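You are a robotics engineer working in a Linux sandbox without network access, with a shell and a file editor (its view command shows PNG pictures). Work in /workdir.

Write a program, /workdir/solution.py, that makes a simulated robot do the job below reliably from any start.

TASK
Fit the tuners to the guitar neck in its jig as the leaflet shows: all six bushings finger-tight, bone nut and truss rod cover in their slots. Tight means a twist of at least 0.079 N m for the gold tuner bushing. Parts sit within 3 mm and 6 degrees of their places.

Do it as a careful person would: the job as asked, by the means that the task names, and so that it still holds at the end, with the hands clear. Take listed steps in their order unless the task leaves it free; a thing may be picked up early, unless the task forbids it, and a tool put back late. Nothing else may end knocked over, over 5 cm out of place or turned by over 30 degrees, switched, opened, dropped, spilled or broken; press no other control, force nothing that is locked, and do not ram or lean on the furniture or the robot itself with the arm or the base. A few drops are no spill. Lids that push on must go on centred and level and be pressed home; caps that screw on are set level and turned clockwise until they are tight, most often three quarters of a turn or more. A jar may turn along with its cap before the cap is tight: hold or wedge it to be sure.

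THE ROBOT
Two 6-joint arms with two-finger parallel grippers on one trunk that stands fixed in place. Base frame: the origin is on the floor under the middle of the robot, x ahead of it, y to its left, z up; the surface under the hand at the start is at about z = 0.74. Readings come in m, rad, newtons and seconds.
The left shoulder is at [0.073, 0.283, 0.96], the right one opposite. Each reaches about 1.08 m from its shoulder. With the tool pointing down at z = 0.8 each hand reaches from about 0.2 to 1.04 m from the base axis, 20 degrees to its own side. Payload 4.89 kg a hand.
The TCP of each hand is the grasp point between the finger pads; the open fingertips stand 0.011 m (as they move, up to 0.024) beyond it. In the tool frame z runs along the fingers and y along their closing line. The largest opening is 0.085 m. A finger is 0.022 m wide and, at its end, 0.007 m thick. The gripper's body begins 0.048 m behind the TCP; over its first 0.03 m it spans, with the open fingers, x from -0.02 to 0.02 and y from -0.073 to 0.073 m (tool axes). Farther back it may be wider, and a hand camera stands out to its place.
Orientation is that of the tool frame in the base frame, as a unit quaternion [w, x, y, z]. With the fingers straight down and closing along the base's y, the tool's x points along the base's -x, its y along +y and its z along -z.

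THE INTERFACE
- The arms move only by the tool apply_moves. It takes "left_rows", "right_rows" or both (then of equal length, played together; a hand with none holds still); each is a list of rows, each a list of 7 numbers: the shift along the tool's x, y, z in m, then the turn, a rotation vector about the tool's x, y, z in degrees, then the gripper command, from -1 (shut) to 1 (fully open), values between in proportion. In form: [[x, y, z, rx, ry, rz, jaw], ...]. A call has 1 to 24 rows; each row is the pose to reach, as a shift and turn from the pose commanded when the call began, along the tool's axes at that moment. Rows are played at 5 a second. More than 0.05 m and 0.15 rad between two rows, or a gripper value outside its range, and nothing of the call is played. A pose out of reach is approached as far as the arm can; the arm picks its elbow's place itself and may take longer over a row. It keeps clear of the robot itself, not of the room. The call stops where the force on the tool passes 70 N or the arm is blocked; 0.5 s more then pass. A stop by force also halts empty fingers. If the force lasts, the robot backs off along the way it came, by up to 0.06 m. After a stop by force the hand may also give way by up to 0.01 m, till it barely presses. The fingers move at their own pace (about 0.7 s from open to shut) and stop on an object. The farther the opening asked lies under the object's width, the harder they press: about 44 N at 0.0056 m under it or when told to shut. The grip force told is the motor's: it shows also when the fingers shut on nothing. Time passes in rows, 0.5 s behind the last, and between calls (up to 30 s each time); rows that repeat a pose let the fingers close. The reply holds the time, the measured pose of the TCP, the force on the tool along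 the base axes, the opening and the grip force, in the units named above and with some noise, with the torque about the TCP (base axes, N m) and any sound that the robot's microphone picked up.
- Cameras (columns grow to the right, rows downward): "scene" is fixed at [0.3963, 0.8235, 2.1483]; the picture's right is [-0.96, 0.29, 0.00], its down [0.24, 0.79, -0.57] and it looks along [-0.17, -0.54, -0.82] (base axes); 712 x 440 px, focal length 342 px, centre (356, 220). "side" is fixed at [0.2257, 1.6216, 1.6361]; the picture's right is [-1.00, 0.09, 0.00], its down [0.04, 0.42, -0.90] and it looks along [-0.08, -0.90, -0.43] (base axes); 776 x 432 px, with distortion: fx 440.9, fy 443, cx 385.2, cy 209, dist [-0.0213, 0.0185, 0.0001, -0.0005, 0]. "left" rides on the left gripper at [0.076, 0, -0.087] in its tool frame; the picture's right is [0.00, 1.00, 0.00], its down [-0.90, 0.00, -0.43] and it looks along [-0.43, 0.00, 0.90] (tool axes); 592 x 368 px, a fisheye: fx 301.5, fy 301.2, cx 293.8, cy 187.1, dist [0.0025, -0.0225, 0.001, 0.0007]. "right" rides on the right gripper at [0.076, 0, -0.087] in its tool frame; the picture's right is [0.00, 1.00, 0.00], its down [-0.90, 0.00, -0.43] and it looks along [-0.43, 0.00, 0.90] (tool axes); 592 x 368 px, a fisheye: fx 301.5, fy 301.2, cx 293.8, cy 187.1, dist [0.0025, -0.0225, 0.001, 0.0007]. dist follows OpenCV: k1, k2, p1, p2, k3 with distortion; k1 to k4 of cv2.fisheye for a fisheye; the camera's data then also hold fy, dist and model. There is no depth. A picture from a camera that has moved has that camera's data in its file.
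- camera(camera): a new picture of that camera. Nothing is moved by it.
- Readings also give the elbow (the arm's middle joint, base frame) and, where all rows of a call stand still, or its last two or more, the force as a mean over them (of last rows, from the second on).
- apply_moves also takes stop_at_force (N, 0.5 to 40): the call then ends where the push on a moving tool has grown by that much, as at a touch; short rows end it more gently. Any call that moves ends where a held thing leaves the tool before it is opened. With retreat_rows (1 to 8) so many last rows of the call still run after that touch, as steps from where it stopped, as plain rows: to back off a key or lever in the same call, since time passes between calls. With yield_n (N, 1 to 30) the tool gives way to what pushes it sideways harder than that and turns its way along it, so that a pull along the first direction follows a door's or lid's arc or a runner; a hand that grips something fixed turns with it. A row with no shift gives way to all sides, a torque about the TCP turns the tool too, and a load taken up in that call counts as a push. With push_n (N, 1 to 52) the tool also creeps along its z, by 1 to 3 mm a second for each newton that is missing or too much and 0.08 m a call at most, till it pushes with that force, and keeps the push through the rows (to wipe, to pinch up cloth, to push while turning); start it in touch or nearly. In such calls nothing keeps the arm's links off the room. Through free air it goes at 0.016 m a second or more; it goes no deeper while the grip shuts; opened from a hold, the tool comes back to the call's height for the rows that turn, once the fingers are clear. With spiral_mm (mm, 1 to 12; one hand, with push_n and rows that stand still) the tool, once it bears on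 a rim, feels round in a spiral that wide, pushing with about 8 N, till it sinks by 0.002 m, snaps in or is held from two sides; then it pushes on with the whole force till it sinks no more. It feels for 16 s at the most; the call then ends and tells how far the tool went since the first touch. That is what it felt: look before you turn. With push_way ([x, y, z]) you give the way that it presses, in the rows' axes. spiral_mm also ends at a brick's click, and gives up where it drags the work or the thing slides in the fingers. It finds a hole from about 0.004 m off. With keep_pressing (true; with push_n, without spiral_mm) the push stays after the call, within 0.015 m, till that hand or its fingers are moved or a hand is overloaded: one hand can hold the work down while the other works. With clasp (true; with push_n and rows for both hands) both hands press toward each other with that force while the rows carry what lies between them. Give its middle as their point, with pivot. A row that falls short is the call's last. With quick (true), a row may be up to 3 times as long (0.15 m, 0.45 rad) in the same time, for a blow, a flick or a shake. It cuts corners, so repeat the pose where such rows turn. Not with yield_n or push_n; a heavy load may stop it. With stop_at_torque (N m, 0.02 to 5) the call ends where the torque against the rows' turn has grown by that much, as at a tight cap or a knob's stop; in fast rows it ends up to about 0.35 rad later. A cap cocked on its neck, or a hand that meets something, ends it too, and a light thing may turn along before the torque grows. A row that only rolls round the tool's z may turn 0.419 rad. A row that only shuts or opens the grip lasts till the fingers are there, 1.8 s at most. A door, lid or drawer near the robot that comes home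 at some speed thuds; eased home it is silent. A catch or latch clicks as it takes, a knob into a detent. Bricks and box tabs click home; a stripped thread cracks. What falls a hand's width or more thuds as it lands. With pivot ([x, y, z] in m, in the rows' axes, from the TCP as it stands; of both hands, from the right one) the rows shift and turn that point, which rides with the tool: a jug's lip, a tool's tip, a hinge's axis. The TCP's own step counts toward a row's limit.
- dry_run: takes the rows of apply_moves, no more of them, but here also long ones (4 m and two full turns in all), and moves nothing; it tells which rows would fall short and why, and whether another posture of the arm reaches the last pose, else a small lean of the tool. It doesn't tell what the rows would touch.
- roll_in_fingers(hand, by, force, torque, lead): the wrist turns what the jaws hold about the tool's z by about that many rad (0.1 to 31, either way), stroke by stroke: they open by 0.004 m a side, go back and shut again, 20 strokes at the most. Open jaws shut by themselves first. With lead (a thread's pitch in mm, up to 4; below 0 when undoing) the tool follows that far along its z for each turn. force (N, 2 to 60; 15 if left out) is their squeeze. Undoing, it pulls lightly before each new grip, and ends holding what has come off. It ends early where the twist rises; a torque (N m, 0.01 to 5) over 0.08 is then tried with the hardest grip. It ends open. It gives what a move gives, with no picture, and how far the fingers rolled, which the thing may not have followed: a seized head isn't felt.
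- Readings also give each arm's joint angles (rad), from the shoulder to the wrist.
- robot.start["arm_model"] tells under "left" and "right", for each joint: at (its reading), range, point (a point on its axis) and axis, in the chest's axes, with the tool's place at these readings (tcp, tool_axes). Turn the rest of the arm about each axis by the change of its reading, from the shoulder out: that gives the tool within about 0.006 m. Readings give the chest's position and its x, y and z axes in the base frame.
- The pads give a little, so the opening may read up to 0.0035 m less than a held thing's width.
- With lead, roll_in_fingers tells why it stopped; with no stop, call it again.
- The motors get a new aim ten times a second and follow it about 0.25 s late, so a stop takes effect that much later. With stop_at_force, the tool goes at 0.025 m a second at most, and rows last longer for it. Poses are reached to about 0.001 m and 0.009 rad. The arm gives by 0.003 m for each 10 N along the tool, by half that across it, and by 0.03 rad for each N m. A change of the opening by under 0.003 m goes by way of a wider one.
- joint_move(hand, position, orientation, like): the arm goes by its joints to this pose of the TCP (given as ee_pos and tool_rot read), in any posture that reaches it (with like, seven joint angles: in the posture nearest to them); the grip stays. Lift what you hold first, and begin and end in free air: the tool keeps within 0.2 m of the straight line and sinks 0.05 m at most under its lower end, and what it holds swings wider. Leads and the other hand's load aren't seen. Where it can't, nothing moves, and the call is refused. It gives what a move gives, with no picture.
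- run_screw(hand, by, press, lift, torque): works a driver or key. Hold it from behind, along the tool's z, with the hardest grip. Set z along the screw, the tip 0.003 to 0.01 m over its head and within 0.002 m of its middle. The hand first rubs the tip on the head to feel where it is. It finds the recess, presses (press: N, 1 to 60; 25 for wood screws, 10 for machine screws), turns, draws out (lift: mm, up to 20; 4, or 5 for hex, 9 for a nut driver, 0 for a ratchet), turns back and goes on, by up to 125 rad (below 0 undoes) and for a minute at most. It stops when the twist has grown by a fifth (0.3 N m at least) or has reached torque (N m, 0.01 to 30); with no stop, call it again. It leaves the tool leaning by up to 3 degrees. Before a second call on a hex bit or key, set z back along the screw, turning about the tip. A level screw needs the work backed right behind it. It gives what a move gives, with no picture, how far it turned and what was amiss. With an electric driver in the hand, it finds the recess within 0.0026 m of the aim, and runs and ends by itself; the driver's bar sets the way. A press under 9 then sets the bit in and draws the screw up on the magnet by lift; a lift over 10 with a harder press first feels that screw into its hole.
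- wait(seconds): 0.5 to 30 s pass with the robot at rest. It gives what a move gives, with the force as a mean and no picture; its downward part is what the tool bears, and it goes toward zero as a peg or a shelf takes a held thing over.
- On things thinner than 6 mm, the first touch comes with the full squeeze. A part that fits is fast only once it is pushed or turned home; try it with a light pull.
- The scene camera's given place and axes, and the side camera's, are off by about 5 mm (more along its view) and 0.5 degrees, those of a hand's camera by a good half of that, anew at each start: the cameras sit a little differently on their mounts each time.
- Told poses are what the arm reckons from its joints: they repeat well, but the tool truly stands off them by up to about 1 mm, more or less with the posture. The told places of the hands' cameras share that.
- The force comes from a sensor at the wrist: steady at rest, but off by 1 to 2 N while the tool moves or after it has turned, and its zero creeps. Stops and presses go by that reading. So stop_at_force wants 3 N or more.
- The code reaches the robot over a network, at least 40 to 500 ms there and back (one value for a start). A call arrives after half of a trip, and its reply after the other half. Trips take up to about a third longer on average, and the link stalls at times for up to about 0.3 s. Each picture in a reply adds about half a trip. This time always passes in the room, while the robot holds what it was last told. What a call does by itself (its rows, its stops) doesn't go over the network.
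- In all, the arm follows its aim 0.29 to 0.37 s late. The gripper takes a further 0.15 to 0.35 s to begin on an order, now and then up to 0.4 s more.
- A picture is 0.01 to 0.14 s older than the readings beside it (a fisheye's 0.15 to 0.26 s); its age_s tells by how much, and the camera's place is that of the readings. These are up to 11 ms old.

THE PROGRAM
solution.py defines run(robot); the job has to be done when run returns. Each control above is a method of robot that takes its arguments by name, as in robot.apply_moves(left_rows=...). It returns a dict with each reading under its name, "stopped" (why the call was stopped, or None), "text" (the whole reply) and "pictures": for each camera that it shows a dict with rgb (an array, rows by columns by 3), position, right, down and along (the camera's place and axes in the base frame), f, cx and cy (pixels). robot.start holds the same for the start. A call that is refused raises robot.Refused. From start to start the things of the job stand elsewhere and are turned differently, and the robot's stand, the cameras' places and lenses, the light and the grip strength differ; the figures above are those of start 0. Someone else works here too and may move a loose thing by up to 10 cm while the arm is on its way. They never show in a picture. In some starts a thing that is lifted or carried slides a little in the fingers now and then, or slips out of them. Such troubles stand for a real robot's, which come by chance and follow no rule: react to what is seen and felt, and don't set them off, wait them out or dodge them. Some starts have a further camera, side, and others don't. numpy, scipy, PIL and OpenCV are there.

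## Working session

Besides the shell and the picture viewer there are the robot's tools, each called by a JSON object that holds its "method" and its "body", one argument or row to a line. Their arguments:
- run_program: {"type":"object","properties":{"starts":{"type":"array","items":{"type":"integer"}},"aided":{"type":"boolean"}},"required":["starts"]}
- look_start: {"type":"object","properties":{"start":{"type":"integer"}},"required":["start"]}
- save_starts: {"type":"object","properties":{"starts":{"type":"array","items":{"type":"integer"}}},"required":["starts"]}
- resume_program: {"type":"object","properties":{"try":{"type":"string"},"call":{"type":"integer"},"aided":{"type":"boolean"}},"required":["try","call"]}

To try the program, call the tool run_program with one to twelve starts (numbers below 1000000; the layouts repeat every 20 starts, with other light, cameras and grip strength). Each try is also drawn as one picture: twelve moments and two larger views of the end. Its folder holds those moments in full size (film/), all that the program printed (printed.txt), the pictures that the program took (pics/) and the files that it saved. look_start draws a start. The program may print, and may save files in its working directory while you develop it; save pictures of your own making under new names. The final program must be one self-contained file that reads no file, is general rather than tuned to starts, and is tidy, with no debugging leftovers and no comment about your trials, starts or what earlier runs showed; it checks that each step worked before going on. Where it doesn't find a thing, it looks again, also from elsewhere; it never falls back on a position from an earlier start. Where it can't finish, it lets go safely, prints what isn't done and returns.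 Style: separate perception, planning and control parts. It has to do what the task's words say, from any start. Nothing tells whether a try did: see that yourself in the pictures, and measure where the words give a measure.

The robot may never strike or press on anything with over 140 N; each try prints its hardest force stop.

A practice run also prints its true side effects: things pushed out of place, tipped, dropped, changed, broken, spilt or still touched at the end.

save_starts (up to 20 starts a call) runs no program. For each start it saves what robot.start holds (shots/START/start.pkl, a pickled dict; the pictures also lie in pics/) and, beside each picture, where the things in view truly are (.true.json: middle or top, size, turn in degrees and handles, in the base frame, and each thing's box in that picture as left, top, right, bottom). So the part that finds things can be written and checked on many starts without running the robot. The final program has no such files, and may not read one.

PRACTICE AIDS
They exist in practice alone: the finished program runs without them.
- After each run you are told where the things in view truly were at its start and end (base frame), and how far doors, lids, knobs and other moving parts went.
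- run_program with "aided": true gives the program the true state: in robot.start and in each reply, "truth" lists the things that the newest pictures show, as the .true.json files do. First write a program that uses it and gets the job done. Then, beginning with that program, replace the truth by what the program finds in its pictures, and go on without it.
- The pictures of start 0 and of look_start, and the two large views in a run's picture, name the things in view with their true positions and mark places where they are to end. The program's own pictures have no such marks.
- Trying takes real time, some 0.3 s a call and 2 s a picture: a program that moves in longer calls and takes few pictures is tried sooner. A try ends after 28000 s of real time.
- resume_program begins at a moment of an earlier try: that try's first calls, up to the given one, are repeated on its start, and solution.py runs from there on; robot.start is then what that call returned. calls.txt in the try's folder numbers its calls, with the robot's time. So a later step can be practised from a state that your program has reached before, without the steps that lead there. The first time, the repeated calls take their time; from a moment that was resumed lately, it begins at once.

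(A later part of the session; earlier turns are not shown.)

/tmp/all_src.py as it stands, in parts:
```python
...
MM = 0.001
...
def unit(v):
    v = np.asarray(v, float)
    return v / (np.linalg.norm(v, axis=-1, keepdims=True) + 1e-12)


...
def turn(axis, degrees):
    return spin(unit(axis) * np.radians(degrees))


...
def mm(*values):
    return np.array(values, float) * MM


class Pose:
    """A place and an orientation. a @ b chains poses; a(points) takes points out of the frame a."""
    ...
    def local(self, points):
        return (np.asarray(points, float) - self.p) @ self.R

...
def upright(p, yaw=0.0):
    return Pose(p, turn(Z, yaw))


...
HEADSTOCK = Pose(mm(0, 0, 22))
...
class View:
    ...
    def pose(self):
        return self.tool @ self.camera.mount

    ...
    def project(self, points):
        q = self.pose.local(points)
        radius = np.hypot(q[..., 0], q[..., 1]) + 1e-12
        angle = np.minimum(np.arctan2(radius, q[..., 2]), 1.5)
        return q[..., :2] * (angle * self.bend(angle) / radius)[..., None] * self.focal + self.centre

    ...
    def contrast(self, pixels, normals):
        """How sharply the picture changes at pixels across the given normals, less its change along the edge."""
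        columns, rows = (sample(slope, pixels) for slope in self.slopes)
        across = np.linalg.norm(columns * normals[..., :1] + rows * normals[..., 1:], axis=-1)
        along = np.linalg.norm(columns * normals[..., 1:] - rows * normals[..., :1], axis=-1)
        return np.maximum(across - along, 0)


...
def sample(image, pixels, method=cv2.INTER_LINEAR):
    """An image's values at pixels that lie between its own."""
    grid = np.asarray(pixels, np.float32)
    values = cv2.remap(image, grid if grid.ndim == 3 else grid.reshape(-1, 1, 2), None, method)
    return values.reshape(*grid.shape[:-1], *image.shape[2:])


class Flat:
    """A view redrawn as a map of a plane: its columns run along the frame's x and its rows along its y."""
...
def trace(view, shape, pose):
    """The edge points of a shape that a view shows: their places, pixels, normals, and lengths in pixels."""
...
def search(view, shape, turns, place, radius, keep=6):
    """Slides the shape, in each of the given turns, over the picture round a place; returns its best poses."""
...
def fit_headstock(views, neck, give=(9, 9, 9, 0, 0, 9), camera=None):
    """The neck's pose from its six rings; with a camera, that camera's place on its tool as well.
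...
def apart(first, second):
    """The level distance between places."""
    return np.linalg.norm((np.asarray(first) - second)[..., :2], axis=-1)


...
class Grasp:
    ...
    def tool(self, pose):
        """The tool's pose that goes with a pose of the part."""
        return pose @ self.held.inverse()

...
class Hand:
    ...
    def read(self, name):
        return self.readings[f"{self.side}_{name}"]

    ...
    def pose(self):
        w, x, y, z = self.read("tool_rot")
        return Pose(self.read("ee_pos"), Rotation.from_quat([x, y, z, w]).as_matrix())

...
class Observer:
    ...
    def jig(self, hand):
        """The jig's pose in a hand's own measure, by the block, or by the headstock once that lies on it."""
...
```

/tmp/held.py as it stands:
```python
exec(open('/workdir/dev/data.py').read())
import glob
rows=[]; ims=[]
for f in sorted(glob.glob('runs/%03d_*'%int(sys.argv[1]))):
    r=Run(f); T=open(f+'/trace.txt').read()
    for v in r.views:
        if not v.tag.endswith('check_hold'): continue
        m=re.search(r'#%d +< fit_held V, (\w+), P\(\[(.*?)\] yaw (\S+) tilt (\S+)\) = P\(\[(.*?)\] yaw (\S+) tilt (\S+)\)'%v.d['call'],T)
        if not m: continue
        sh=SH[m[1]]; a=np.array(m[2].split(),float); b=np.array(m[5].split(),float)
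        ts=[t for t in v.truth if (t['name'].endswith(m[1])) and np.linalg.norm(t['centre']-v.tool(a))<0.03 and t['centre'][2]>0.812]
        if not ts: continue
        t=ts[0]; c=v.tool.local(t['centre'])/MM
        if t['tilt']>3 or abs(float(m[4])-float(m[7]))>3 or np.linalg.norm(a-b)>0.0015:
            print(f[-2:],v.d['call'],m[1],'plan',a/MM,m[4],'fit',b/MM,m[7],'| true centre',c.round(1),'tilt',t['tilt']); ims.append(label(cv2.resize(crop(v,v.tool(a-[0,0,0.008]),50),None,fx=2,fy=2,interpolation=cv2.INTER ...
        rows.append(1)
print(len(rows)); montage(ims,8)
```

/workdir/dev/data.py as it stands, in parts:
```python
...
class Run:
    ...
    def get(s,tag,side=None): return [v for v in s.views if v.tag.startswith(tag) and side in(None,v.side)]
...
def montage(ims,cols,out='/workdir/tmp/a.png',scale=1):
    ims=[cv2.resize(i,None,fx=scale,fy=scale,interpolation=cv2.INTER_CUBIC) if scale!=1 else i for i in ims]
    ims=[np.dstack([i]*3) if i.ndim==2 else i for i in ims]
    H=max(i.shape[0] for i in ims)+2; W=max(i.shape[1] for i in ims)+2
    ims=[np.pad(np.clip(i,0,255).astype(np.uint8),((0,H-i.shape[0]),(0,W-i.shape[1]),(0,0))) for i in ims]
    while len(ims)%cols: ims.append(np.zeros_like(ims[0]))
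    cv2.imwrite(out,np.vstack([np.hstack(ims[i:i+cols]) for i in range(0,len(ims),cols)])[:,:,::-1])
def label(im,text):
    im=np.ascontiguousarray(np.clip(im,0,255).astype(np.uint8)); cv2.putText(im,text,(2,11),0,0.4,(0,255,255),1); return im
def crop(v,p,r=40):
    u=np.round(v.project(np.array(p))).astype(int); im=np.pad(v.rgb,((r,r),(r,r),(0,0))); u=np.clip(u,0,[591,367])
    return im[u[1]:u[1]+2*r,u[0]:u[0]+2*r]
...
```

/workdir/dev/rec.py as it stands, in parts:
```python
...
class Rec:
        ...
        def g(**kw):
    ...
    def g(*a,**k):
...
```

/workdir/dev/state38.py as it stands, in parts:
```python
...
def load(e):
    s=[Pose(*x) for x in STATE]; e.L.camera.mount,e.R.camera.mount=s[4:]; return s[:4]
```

View /workdir/tmp/a.png

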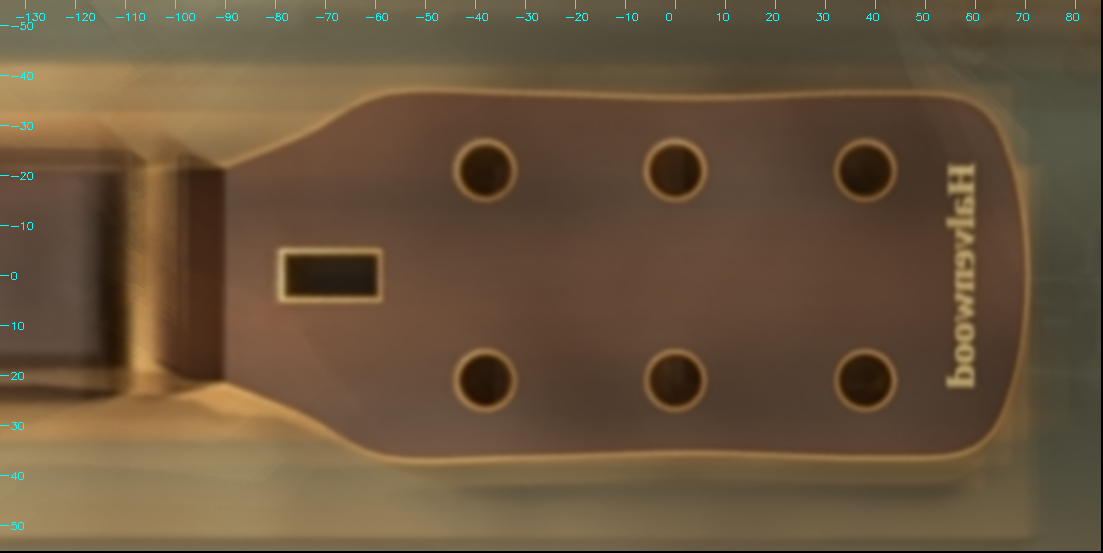

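```bash
cd /workdir && grep -E "apply_moves right|roll_in" runs/022_start20/trace.txt | awk '{print}' | sed -n '20,75p' | cut -c1-170 | sed 's/  */ /g'
cat > /tmp/h2.py <<'E'
exec(open('/workdir/dev/data.py').read())
import glob
for f in ['runs/022_start22']:
    r=Run(f)
    for i,v in enumerate(r.views[:70]):
        if 'neck' in v.tag: print(i,v.tag,v.side,v.tool.p)
    print([ (t['name'],t['centre'],t.get('size'),t.get('yaw')) for t in r.views[5].truth if 'jig' in t['name'] or 'neck' in t['name']])
E
python /tmp/h2.py
```

```text
 377.1 #209 . apply_moves right 2 p [ 0.7962 -0.2757 0.8109] F [-0.6, 0.1, 0.4] o 0.0801 
 379.0 #210 . apply_moves right 5 p [ 0.7958 -0.2756 0.8455] F [-0.8, 0.3, 0.1] o 0.0801 
 386.6 #212 . apply_moves right 10 {'quick': True} p [ 0.8149 -0.0125 0.8698] F [-10.4, -1.1, 8.3] o 0.0801 
 389.7 #214 . apply_moves right 9 {'quick': True} p [0.8041 0.0106 0.8702] F [-2.4, 0.8, 2.2] o 0.0801 
 392.3 #216 . apply_moves right 6 {'quick': True} p [0.8363 0.013 0.8769] F [-5.9, -1.0, 4.5] o 0.0801 
 397.8 #218 . apply_moves right 20 {'quick': True} p [ 0.42 -0.5496 0.9998] F [-7.5, -2.4, 6.1] o 0.0801 
 530.1 #256 . roll_in_fingers left 0 {'hand': 'left', 'by': 30.0, 'force': 15, 'torque': 0.16, 'lead': 1.0} p [ 0.8211 -0.0439 0.827 ] F [3.9, 0.8, -2.0] o 0.0192 
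 590.4 #257 . roll_in_fingers left 0 {'hand': 'left', 'by': 20.345489844288803, 'force': 15, 'torque': 0.16, 'lead': 1.0} p [ 0.8209 -0.0446 0.8247] F [4.1, 0.6, -2
 625.1 #258 . roll_in_fingers left 0 {'hand': 'left', 'by': 4.637489844288803, 'force': 15, 'torque': 0.16, 'lead': 1.0} p [ 0.8218 -0.044 0.8236] F [-1.6, -0.7, -
 637.4 #259 . roll_in_fingers left 0 {'hand': 'left', 'by': 1.0, 'force': 15, 'torque': 0.16, 'lead': 1.0} p [ 0.8219 -0.0441 0.8237] F [-1.2, -0.1, -0.1] o 0.0192 
 733.8 #310 . apply_moves right 15 {'quick': True} p [ 0.7962 -0.0457 0.862 ] F [-8.5, -2.2, 6.9] o 0.0247 
 735.7 #312 . apply_moves right 3 p [ 0.794 -0.0458 0.8446] F [-9.1, -3.1, 6.6] o 0.0247 
 738.6 #313 . apply_moves right 10 {'stop_at_force': 5} p [ 0.7923 -0.0463 0.8269] F [0.2, 0.2, 0.7] o 0.0247 
 740.3 #314 . apply_moves right 2 p [ 0.7926 -0.0463 0.827 ] F [1.3, 0.7, 0.5] o 0.0125 
 741.8 #315 . apply_moves right 3 p [ 0.7922 -0.0462 0.8468] F [-0.1, -1.0, -4.5] o 0.0125 
 745.1 #316 . apply_moves right 12 {'quick': True} p [0.7827 0.166 0.8115] F [-2.7, 3.4, 12.3] o 0.0125 
 746.6 #317 . apply_moves right 21 {'stop_at_force': 4.0} p [0.7831 0.1661 0.8138] F [0.3, 2.4, 2.7] o 0.0125 stopped in row 3 (right hand): the force on the tool 
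 748.2 #318 . apply_moves right 2 p [0.7837 0.1653 0.8125] F [0.6, 1.4, 2.3] o 0.0252 
 750.1 #319 . apply_moves right 5 p [0.7598 0.1735 0.8359] F [-0.3, 0.4, -0.4] o 0.0252 
 755.6 #320 . apply_moves right 23 {'quick': True} p [ 0.4227 -0.5511 1.0002] F [3.8, -0.7, -2.5] o 0.0252 
 902.9 #403 . apply_moves right 18 {'quick': True} p [ 0.8859 -0.1119 0.8242] F [-0.2, -0.7, -0.1] o 0.0853 
 905.3 #405 . apply_moves right 6 {'quick': True} p [ 0.9112 -0.0887 0.8303] F [4.7, 0.0, -3.7] o 0.0853 
 907.8 #407 . apply_moves right 6 {'quick': True} p [ 0.8757 -0.098 0.8399] F [7.9, 1.6, -5.8] o 0.0853 
 913.2 #409 . apply_moves right 12 {'quick': True} p [ 0.8798 -0.1029 0.8037] F [13.6, 2.3, -10.7] o 0.0273 
 915.0 #411 . apply_moves right 3 p [ 0.88 -0.1038 0.7865] F [13.7, 2.0, -10.0] o 0.0273 
 918.0 #412 . apply_moves right 10 {'stop_at_force': 5} p [ 0.8796 -0.1029 0.7684] F [0.2, -0.1, -0.5] o 0.0273 
 919.8 #413 . apply_moves right 2 p [ 0.8797 -0.1029 0.7685] F [0.6, 0.2, 0.3] o 0.0148 
 921.3 #414 . apply_moves right 3 p [ 0.8798 -0.103 0.7887] F [0.2, -0.9, -1.0] o 0.0148 
 925.2 #415 . apply_moves right 15 {'quick': True} p [0.7478 0.2156 0.7974] F [2.1, -0.9, -2.0] o 0.0148 
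 929.2 #416 . apply_moves right 15 {'stop_at_force': 4.0} p [0.7478 0.2158 0.7774] F [0.7, -0.1, 0.4] o 0.0148 
 930.9 #417 . apply_moves right 2 p [0.7477 0.2158 0.7773] F [0.6, -0.2, 0.2] o 0.0268 
 932.7 #418 . apply_moves right 5 p [0.7212 0.2243 0.7987] F [1.3, -0.6, -0.3] o 0.0268 
 936.3 #419 . apply_moves right 13 {'quick': True} p [0.8934 0.0101 0.8426] F [-12.5, 0.1, 9.4] o 0.0268 
 938.3 #420 . apply_moves right 6 {'quick': True} p [ 0.9246 -0.0286 0.8228] F [-15.7, -2.3, 11.0] o 0.0268 
 941.2 #422 . apply_moves right 8 {'quick': True} p [ 0.935 -0.0105 0.8358] F [-11.0, -1.2, 8.3] o 0.0268 
 944.1 #424 . apply_moves right 8 {'quick': True} p [ 0.9157 -0.0047 0.824 ] F [-7.1, 1.2, 8.0] o 0.0268 
 949.0 #426 . apply_moves right 12 {'quick': True} p [ 0.9034 -0.0189 0.8118] F [-12.4, -1.1, 24.9] o 0.0273 
 950.9 #428 . apply_moves right 21 {'quick': True} p [ 0.9009 -0.0188 0.9277] F [-13.3, -1.9, 9.0] o 0.0268 right hand out of reach, approached as far as the a
 952.1 #429 . apply_moves right 19 {'quick': True} p [ 0.8996 -0.02 0.9391] F [-13.2, -2.8, 9.4] o 0.0268 right hand out of reach, approached as far as the a
 956.9 #430 . apply_moves right 19 {'quick': True} p [ 0.42 -0.5501 0.9993] F [-13.1, -2.4, 8.9] o 0.0268 
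 1308.8 #628 . apply_moves right 17 {'quick': True} p [ 0.8866 -0.1346 0.8278] F [-15.8, -2.0, 12.0] o 0.0853 
 1311.2 #630 . apply_moves right 6 {'quick': True} p [ 0.9128 -0.1119 0.8353] F [-11.9, -1.4, 8.3] o 0.0853 
 1313.7 #632 . apply_moves right 6 {'quick': True} p [ 0.8765 -0.1213 0.844 ] F [-8.5, 0.3, 6.3] o 0.0853 
 1318.8 #634 . apply_moves right 19 {'quick': True} p [ 0.4202 -0.5495 1.001 ] F [-13.5, -1.8, 9.1] o 0.0853 
 1336.6 #642 . apply_moves right 19 {'quick': True} p [ 0.9138 -0.0702 0.8276] F [-16.1, -1.5, 12.0] o 0.0853 
 1339.1 #644 . apply_moves right 6 {'quick': True} p [ 0.9232 -0.0519 0.8828] F [-11.5, -1.3, 8.1] o 0.0853 
 1341.6 #646 . apply_moves right 6 {'quick': True} p [ 0.9049 -0.0455 0.8282] F [-8.1, 0.4, 6.2] o 0.0853 
 1345.6 #648 . apply_moves right 11 {'quick': True} p [ 0.5992 -0.0616 0.9793] F [-12.5, -3.2, 8.9] o 0.0853 
 1347.9 #650 . apply_moves right 5 {'quick': True} p [ 0.7389 -0.063 0.9795] F [-13.0, -2.3, 9.4] o 0.0853 
 1350.2 #652 . apply_moves right 5 {'quick': True} p [ 0.8586 -0.0857 0.9804] F [-13.5, -2.6, 9.6] o 0.0853 
 1354.5 #654 . apply_moves right 15 {'quick': True} p [ 0.4205 -0.5501 1.0002] F [-13.0, -2.0, 9.1] o 0.0853 
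 1453.9 #720 . apply_moves right 13 {'quick': True} p [ 0.5982 -0.062 0.981 ] F [-13.4, -2.4, 9.3] o 0.0853 
 1456.2 #722 . apply_moves right 5 {'quick': True} p [ 0.7386 -0.0627 0.9801] F [-13.0, -2.1, 9.3] o 0.0853 
 1458.7 #724 . apply_moves right 5 {'quick': True} p [ 0.8588 -0.0849 0.9812] F [-13.3, -2.4, 9.1] o 0.0853 
 1463.0 #726 . apply_moves right 15 {'quick': True} p [ 0.4202 -0.5503 0.999 ] F [-13.0, -2.6, 9.1] o 0.0853 
 1582.4 #800 . apply_moves right 12 {'quick': True} p [ 0.7597 -0.2586 0.8435] F [-16.6, -2.1, 11.8] o 0.0853 
[('maple guitar neck', [0.493, -0.387, 0.776], [0.642, 0.075, 0.025], -91.0), ('tuner jig', [0.65, -0.312, 0.768], [0.67, 0.124, 0.056], -90.0)]
```

```bash
cd /workdir && cat > /tmp/h3.py <<'E'
exec(open('/workdir/dev/data.py').read())
import glob
A={}
for f in sorted(glob.glob('runs/022_*')):
    if f[-2:] in('28','39'): continue
    r=Run(f); T=open(f+'/trace.txt').read()
    P=lambda m: upright(np.array(m[0].split(),float),float(m[1]))
    neck=P(re.findall(r'neck P\(\[(.*?)\] yaw (\S+)',T)[0]); jig=P(re.findall(r' jig P\(\[(.*?)\] yaw (\S+)',T)[0])
    cam=[u for u in r.views if u.side=='right'][-1].camera
    tj=[t for v in r.views[:8] for t in v.truth if t['name']=='tuner jig'][0]
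    c=np.array(tj['centre']); d=unit((jig.p-c)*[1,1,0]); print(f[-2:],jig.yaw,tj['yaw'],np.degrees(np.arctan2(d[1],d[0])).round(1),jig.local(c)/MM,jig.p)
    for v in r.views[:13]:
        if v.side!='right': continue
        v.camera=cam
        for k,fr in(('jig',Pose([*jig.p[:2],0.7525],turn(Z,np.degrees(np.arctan2(d[1],d[0]))))@Pose(mm(-256,0,0))),('neck',neck@Pose(mm(-256,0,10.5)))):
            fl=Flat(v,fr,(0.72,0.15),0.5*MM); w=fl.free*unit(v.pose.p-fl.points)[...,2]**4/np.linalg.norm(v.pose.p-fl.points,axis=-1)**2
            a=A.setdefault(k,[0,0]); a[0]=a[0]+fl.rgb*w[...,None]; a[1]=a[1]+w[...,None]
ims=[]
for k,(a,w) in A.items():
    im=np.ascontiguousarray(np.clip(a/np.maximum(w,1e-6)*1.3,0,255).astype(np.uint8))
    for x in range(-600,100,50): cv2.line(im,(int((x+256)*2+720),0),(int((x+256)*2+720),8),(0,255,255)); cv2.putText(im,str(x),(int((x+256)*2+720)-10,20),0,0.35,(0,255,255))
    for y in range(-60,70,20): cv2.line(im,(0,y*2+150),(8,y*2+150),(0,255,255)); cv2.putText(im,str(y),(10,y*2+154),0,0.35,(0,255,255))
    ims.append(im)
montage(ims,1)
E
python /tmp/h3.py
```

```text
20 89.7999999999102 -90.0 89.8 [-256.401   -0.095   -5.5  ] [ 0.801 -0.006  0.773]
21 89.5999999999104 -90.0 89.8 [-255.201   -0.682   -5.5  ] [0.701 0.043 0.773]
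22 89.8999999999101 -90.0 89.8 [-255.601    0.354   -5.5  ] [ 0.651 -0.056  0.773]
24 89.8999999999101 -90.0 90.1 [-255.799   -0.946   -5.5  ] [0.7   0.094 0.773]
26 89.99999999990999 -90.0 90.0 [-255.7    0.1   -5.5] [0.7   0.094 0.773]
29 89.8999999999101 -90.0 89.9 [-256.7     -0.048   -5.5  ] [ 0.65  -0.055  0.773]
30 89.8999999999101 -90.0 90.0 [-256.4     -0.448   -5.5  ] [ 0.65  -0.006  0.773]
31 90.09999999990988 -90.0 89.9 [-255.999    0.747   -5.5  ] [0.7   0.044 0.773]
36 89.99999999990999 -90.0 89.6 [-256.2    1.6   -5.5] [ 0.702 -0.006  0.773]
37 90.29999999990969 -90.0 90.0 [-256.196    1.341   -5.5  ] [ 0.65  -0.056  0.773]
```

View /workdir/tmp/a.png

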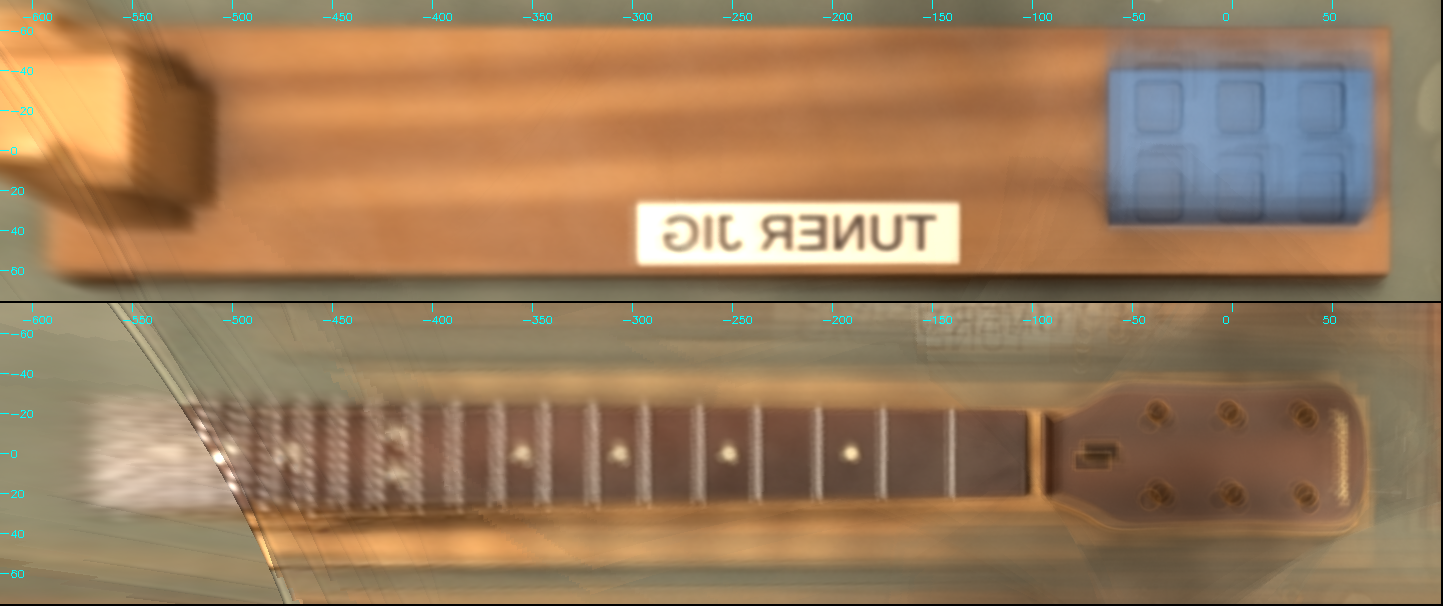

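```bash
cd /workdir && cat > /tmp/h4.py <<'E'
import numpy as np,cv2
im=np.load('/tmp/head.npy')[...,:2].sum(2).astype(np.float32)
def at(x,y): return cv2.remap(im,np.float32((np.atleast_2d(x)+25)*5+550),np.float32(np.atleast_2d(y)*5+275),cv2.INTER_LINEAR)[0]
for x in [-88,-85,-80,-75,-70,-65,-60,-55,-50,-40,-20,0,10,20,40,50,55,60,63,66]:
    o=[]
    for s in(-1,1):
        y=np.arange(16 if x<-62 or x>62 else 30,40,0.05); p=at(np.full_like(y,x),s*y); g=np.gradient(p); i=g.argmax(); j=i+np.argmin(g[i:i+50]); o+= [y[i],y[j]]
    print(x,np.round(o,2))
for y in [0,10,20,25]:
    x=np.arange(62,76,0.05); p=at(x,np.full_like(x,y)); g=np.gradient(p); i=g.argmax(); print('end',y,x[i].round(2),x[i+np.argmin(g[i:i+50])].round(2))
x=np.arange(-84,-54,0.05); g=np.gradient(at(x,x*0)); print([x[a:b][f(g[a:b])].round(2) for a,b,f in((0,300,np.argmax),(0,300,np.argmin),(300,600,np.argmax),(300,600,np.argmin))])
y=np.arange(-9,9,0.05); g=np.gradient(at(y*0-69,y)); print([y[a:b][f(g[a:b])].round(2) for a,b,f in((0,180,np.argmax),(0,180,np.argmin),(180,360,np.argmax),(180,360,np.argmin))])
E
python /tmp/h4.py
cat > /tmp/h5.py <<'E'
exec(open('/workdir/dev/data.py').read())
r=Run('runs/022_start22'); T=open(r.folder+'/trace.txt').read()
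ims=[]
for v in r.views:
    if 'fit_neck/jig' in v.tag and v.side=='left':
        m=re.findall(r'< jig  = P\(\[(.*?)\] yaw (\S+)',T)[-1]; n=upright(np.array(m[0].split(),float),float(m[1]))@HEADSTOCK
        ims.append(cv2.resize(crop(v,n(mm(-95,0,5)),60),None,fx=4,fy=4,interpolation=cv2.INTER_CUBIC))
vs=[v for v in r.views if v.tag.endswith('inspect')][-4:]+[v for v in r.views if v.tag.endswith('check_hold')][-2:]
for v in vs: ims.append(cv2.resize(crop(v,n(mm(-95,0,5)),60),None,fx=4,fy=4,interpolation=cv2.INTER_CUBIC))
montage(ims[:9],3)
E
python /tmp/h5.py
```

```text
-88 [22.35 23.45 22.3  23.65]
-85 [23.25 24.85 23.45 24.95]
-80 [25.25 26.65 25.25 26.45]
-75 [27.45 28.65 27.45 29.5 ]
-70 [30.05 31.65 30.15 32.25]
-65 [33.05 34.5  33.25 34.85]
-60 [35.3  36.7  35.55 36.45]
-55 [36.3  37.45 36.25 37.45]
-50 [36.65 37.85 36.5  37.7 ]
-40 [36.3  37.5  36.25 37.55]
-20 [35.65 36.85 35.65 36.9 ]
0 [34.9  36.1  35.1  36.05]
10 [35.15 36.25 35.05 36.25]
20 [35.45 36.45 35.45 36.45]
40 [35.85 37.05 35.85 37.05]
50 [35.9  37.1  35.85 37.05]
55 [35.5  36.65 35.45 36.75]
60 [33.65 35.05 33.85 35.05]
63 [30.85 33.05 31.05 32.85]
66 [24.65 26.7  25.3  27.25]
end 0 69.85 71.1
end 10 69.25 70.5
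end 20 67.45 68.7
end 25 66.05 67.1
[np.float64(-79.5), np.float64(-78.05), np.float64(-59.55), np.float64(-58.35)]
[np.float64(-5.55), np.float64(-4.25), np.float64(4.05), np.float64(5.45)]
```

View /workdir/tmp/a.png

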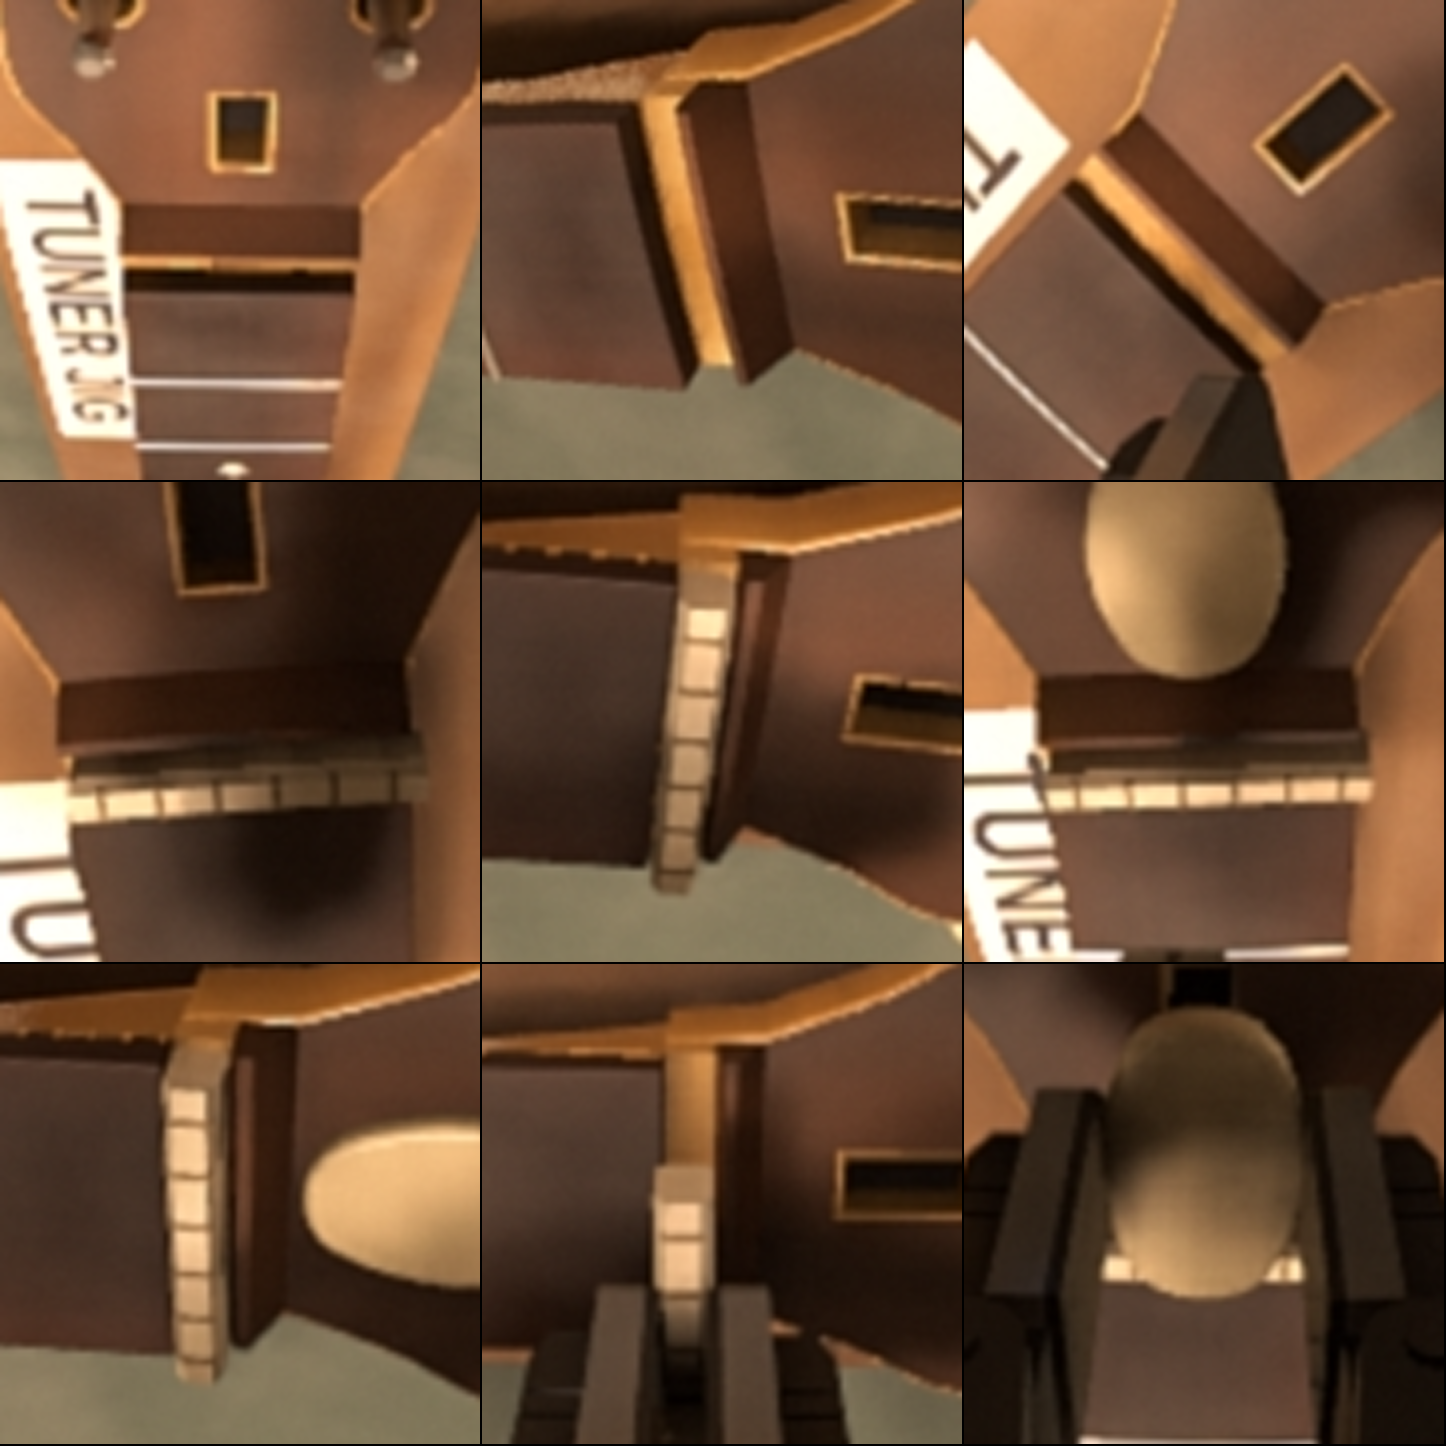

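```bash
cd /workdir && cat > /tmp/h6.py <<'E'
exec(open('/workdir/dev/data.py').read())
import glob
D=[]
for f in sorted(glob.glob('runs/022_*')):
    if f[-2:] in('28','39','36','20'): continue
    r=Run(f); T=open(f+'/trace.txt').read()
    m=re.findall(r'< jig  = P\(\[(.*?)\] yaw (\S+)',T)[-1]; n=upright(np.array(m[0].split(),float),float(m[1]))@HEADSTOCK
    for side in('left','right'):
        vs=[v for v in r.views if 'fit_neck/jig' in v.tag and v.side==side][-3:]
        D.append((f[-2:],side,vs,fit_headstock(vs,n,(4,4,4,0,0,2))))
    m=re.findall(r'neck P\(\[(.*?)\] yaw (\S+)',T)[0]; neck=upright(np.array(m[0].split(),float),float(m[1]))
    for side in('left','right'):
        vs=[v for v in r.views if v.tag=='/survey' and v.side==side]
        for v in vs: v.camera=[u for u in r.views if u.side==side][-1].camera
        D.append((f[-2:],'s'+side,vs,fit_headstock(vs,neck)))
pickle.dump([(a,b,[(dict(rgb=v.rgb,f=v.focal[0],fy=v.focal[1],cx=v.centre[0],cy=v.centre[1],dist=v.dist),(v.tool.p,v.tool.R),v.opening,(v.camera.mount.p,v.camera.mount.R)) for v in c],(d.p,d.R)) for a,b,c,d in D],open('/tmp/heads.pkl','wb'))
# edge strength of lines across the neck at (x,z)
xs=np.arange(-108,-86,0.2); zs=np.arange(-1,13,0.2); acc=np.zeros((len(zs),len(xs)))
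ys=np.linspace(-16,16,9)
for _,_,vs,n in D:
    for v in vs:
        P=np.stack(np.broadcast_arrays(xs[None,:,None],ys[None,None,:],zs[:,None,None]),-1)*MM
        px=v.project(n(P)); d=unit(v.project(n(P+[0,1e-3,0]))-px)@[[0,1],[-1,0]]
        c=v.contrast(px.reshape(len(zs),-1,2),d.reshape(len(zs),-1,2))*sample(v.free,px.reshape(len(zs),-1,2),cv2.INTER_NEAREST)
        acc+=np.sqrt(c.reshape(len(zs),len(xs),-1).mean(2))
im=cv2.applyColorMap(cv2.resize((255*(acc-acc.min())/np.ptp(acc)).astype(np.uint8)[::-1],None,fx=8,fy=8,interpolation=cv2.INTER_CUBIC),cv2.COLORMAP_JET)[:,:,::-1].copy()
for x in range(-108,-86,2): cv2.putText(im,str(x),(int((x+108)*40)-10,12),0,0.4,(255,255,255)); cv2.line(im,(int((x+108)*40)+4,14),(int((x+108)*40)+4,22),(255,255,255))
for z in range(0,13,2): cv2.putText(im,'-%d'%z,(0,int((12.8-z)*40)+8),0,0.4,(255,255,255))
montage([im],1)
E
python /tmp/h6.py
```

```text
(no output)
```

View /workdir/tmp/a.png

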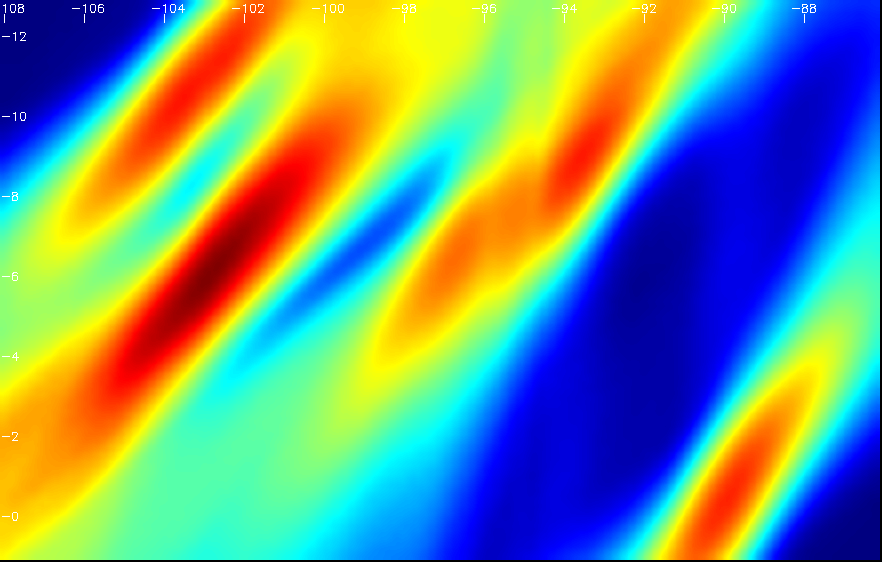

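```bash
cd /workdir && python /tmp/held.py 22 | cut -c1-200; cat > /tmp/d1.py <<'E'
exec(open('/workdir/dev/data.py').read())
import glob
for f in sorted(glob.glob('runs/022_*')):
    T=open(f+'/trace.txt').read().split('\n'); r=None
    for i,l in enumerate(T):
        if ' . apply' in l and 'left the tool' in l:
            r=r or Run(f); n=int(l.split('#')[1].split()[0]); p=np.array(re.search(r' p \[(.*?)\]',l)[1].split(),float)
            g=[x for x in T[:i] if '> pick' in x][-1]; name=re.search(r'Grasp\(\w+ (\w+)',g); name=name[1] if name else 'neck'
            before={tuple(t['centre']) for v in r.views if v.d['call']<n for t in v.truth}
            after=[t for v in [v for v in r.views if v.d['call']>n][:4] for t in v.truth if t['name'].endswith(name) and tuple(t['centre']) not in before]
            if after: t=min(after,key=lambda t:apart(t['centre'],p)); print(f[-2:],n,name,p,t['centre'],'dist %.0f'%(apart(t['centre'],p)/MM),'tilt',t['tilt'],'yaw',t['yaw'])
            else: print(f[-2:],n,name,p,None)
E
python /tmp/d1.py
```

```text
20 59 tuner plan [-0.   0.  45.4] 180.0 fit [-0.5 -0.3 47.2] 179.0 | true centre [-13.7   0.4  25.8] tilt 0
20 108 tuner plan [-0.  -0.  45.4] 180.0 fit [-0.2 -0.3 47.2] 179.3 | true centre [-13.1   1.   25.5] tilt 0
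20 557 bushing plan [-8.4  0.  29.9] 179.0 fit [-8.5 -0.  28.4] 178.4 | true centre [-9.7 -0.1 23.3] tilt 2
21 524 nut plan [ 0.   0.  28.9] 180.0 fit [ 0.1  0.  27.2] 179.4 | true centre [ 0.5  0.8 23.9] tilt 0
22 258 bushing plan [-0.   0.  29.9] 180.0 fit [ 0.2  0.  30. ] 176.1 | true centre [-0.1  0.5 24.6] tilt 0
22 495 cover plan [ 0.  -0.  28.8] 180.0 fit [-0.6 -0.  29.8] 174.9 | true centre [ 1.6  0.  24.5] tilt 1
24 445 nut plan [-0.   0.  28.9] 180.0 fit [-0.   0.  28.9] 180.0 | true centre [ 0.5 -0.2 24.6] tilt 9
26 431 nut plan [-0.   0.  28.9] 179.9 fit [-0.   0.  28.9] 179.9 | true centre [-0.2 -0.1 26.2] tilt 8
29 500 nut plan [-0.  -0.  28.9] 180.0 fit [-0.  -0.  28.9] 180.0 | true centre [-0.1  0.5 25.3] tilt 10
29 526 cover plan [-0.3  0.  28.8] 177.7 fit [-0.7  0.  29.2] 171.0 | true centre [ 0.2 -0.  24.6] tilt 3
31 552 nut plan [ 0.   0.  28.9] 179.7 fit [ 0.2  0.  29. ] 179.6 | true centre [ 1.5  1.  25.9] tilt 11
36 202 tuner plan [-0.4  0.  45.4] 179.2 fit [-0.9  0.3 47.7] 177.2 | true centre [ 6.2 11.5 29.4] tilt 1
37 613 bushing plan [ 2.9 -0.  29.9] 179.0 fit [ 2.5  0.  32.1] 177.3 | true centre [ 3.  -0.3 26.1] tilt 4
37 670 nut plan [-0.  -0.  28.9] 180.0 fit [-0.  -0.  28.9] 180.0 | true centre [ 0.9  0.8 25.3] tilt 10
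37 697 cover plan [-0.   0.  28.8] 180.0 fit [-0.5 -0.1 29.7] 174.7 | true centre [ 0.4  0.  24. ] tilt 1
140
21 543 nut [0.694 0.212 0.799] None
21 590 nut [ 0.7   -0.025  0.863] [0.697, 0.019, 0.804] dist 44 tilt 90 yaw -89.0
26 457 nut [ 0.7   -0.024  0.852] [0.698, -0.005, 0.809] dist 19 tilt 1 yaw -90.0
29 86 tuner [ 0.671 -0.055  0.846] [0.597, 0.032, 0.75] dist 114 tilt 90 yaw -116.0
29 256 neck [ 0.556 -0.353  0.842] [0.515, -0.345, 0.776] dist 42 tilt 0 yaw -91.0
30 484 nut [ 0.652 -0.106  0.857] [0.647, -0.063, 0.8] dist 43 tilt 0 yaw -79.0
31 111 tuner [0.724 0.119 0.846] [0.859, 0.234, 0.76] dist 177 tilt 0 yaw -150.0
31 425 bushing [0.726 0.044 0.842] [0.768, 0.065, 0.747] dist 47 tilt 102 yaw 175.0
31 555 nut [ 0.705 -0.059  0.834] [0.708, -0.056, 0.805] dist 4 tilt 0 yaw -90.0
36 132 tuner [ 0.773 -0.026  0.868] [0.816, 0.012, 0.75] dist 58 tilt 90 yaw -9.0
37 62 tuner [ 0.668 -0.086  0.844] [0.628, 0.034, 0.756] dist 127 tilt 69 yaw 124.0
```

View /workdir/tmp/a.png

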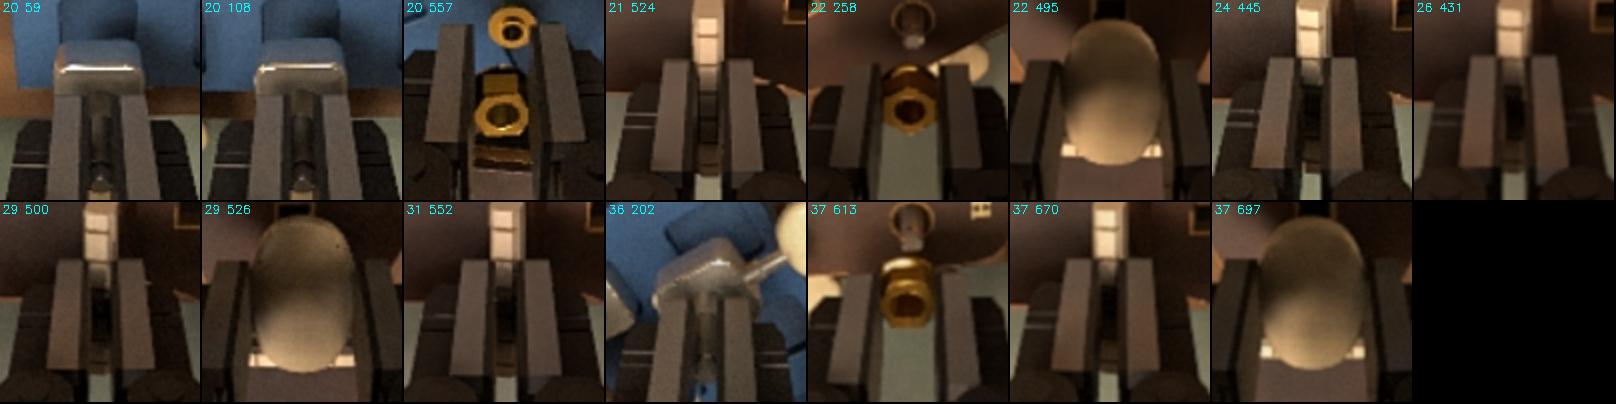

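```bash
cd /workdir && cat > /tmp/n3.py <<'E'
exec(open('/workdir/dev/data.py').read())
import glob
C=[]
for f in sorted(glob.glob('runs/022_*')):
    r=Run(f)
    for v in r.views:
        for t in v.truth:
            if 'bone' in t['name'] and t['tilt'] in (0,90) and 'hold' not in v.tag:
                c=np.array(t['centre']); ax=turn(Z,t['yaw'])@Y; d=v.pose.p-c; px=v.project(c)
                if np.linalg.norm(d)<0.2 and 30<px[0]<560 and 30<px[1]<340:
                    s=np.sign(d@ax); e=c+s*ax*0.0215
                    if sample(v.free,v.project(e)[None],cv2.INTER_NEAREST)[0]: C.append((abs(unit(d)@ax)/np.linalg.norm(d)*0.16,f[-2:],v,e,t))
C.sort(key=lambda c:-c[0]); seen={}; ims=[]
for s,n,v,e,t in C:
    k=(n,tuple(t['centre']))
    if k in seen: continue
    seen[k]=1; im=crop(v,e,18).astype(float); im=im/np.percentile(im,98)*240
    ims.append(label(cv2.resize(im,None,fx=8,fy=8,interpolation=cv2.INTER_CUBIC),'%s %.2f tilt %d z %.3f'%(n,s,t['tilt'],t['centre'][2])))
print(C[0][4]); montage(ims[:15],5)
E
python /tmp/n3.py
```

```text
{'name': 'slotted bone nut', 'centre': [0.514, 0.273, 0.758], 'size': [0.006, 0.043, 0.009], 'yaw': 0.0, 'tilt': 0, 'foot_top_z': [0.754, 0.763]}
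```

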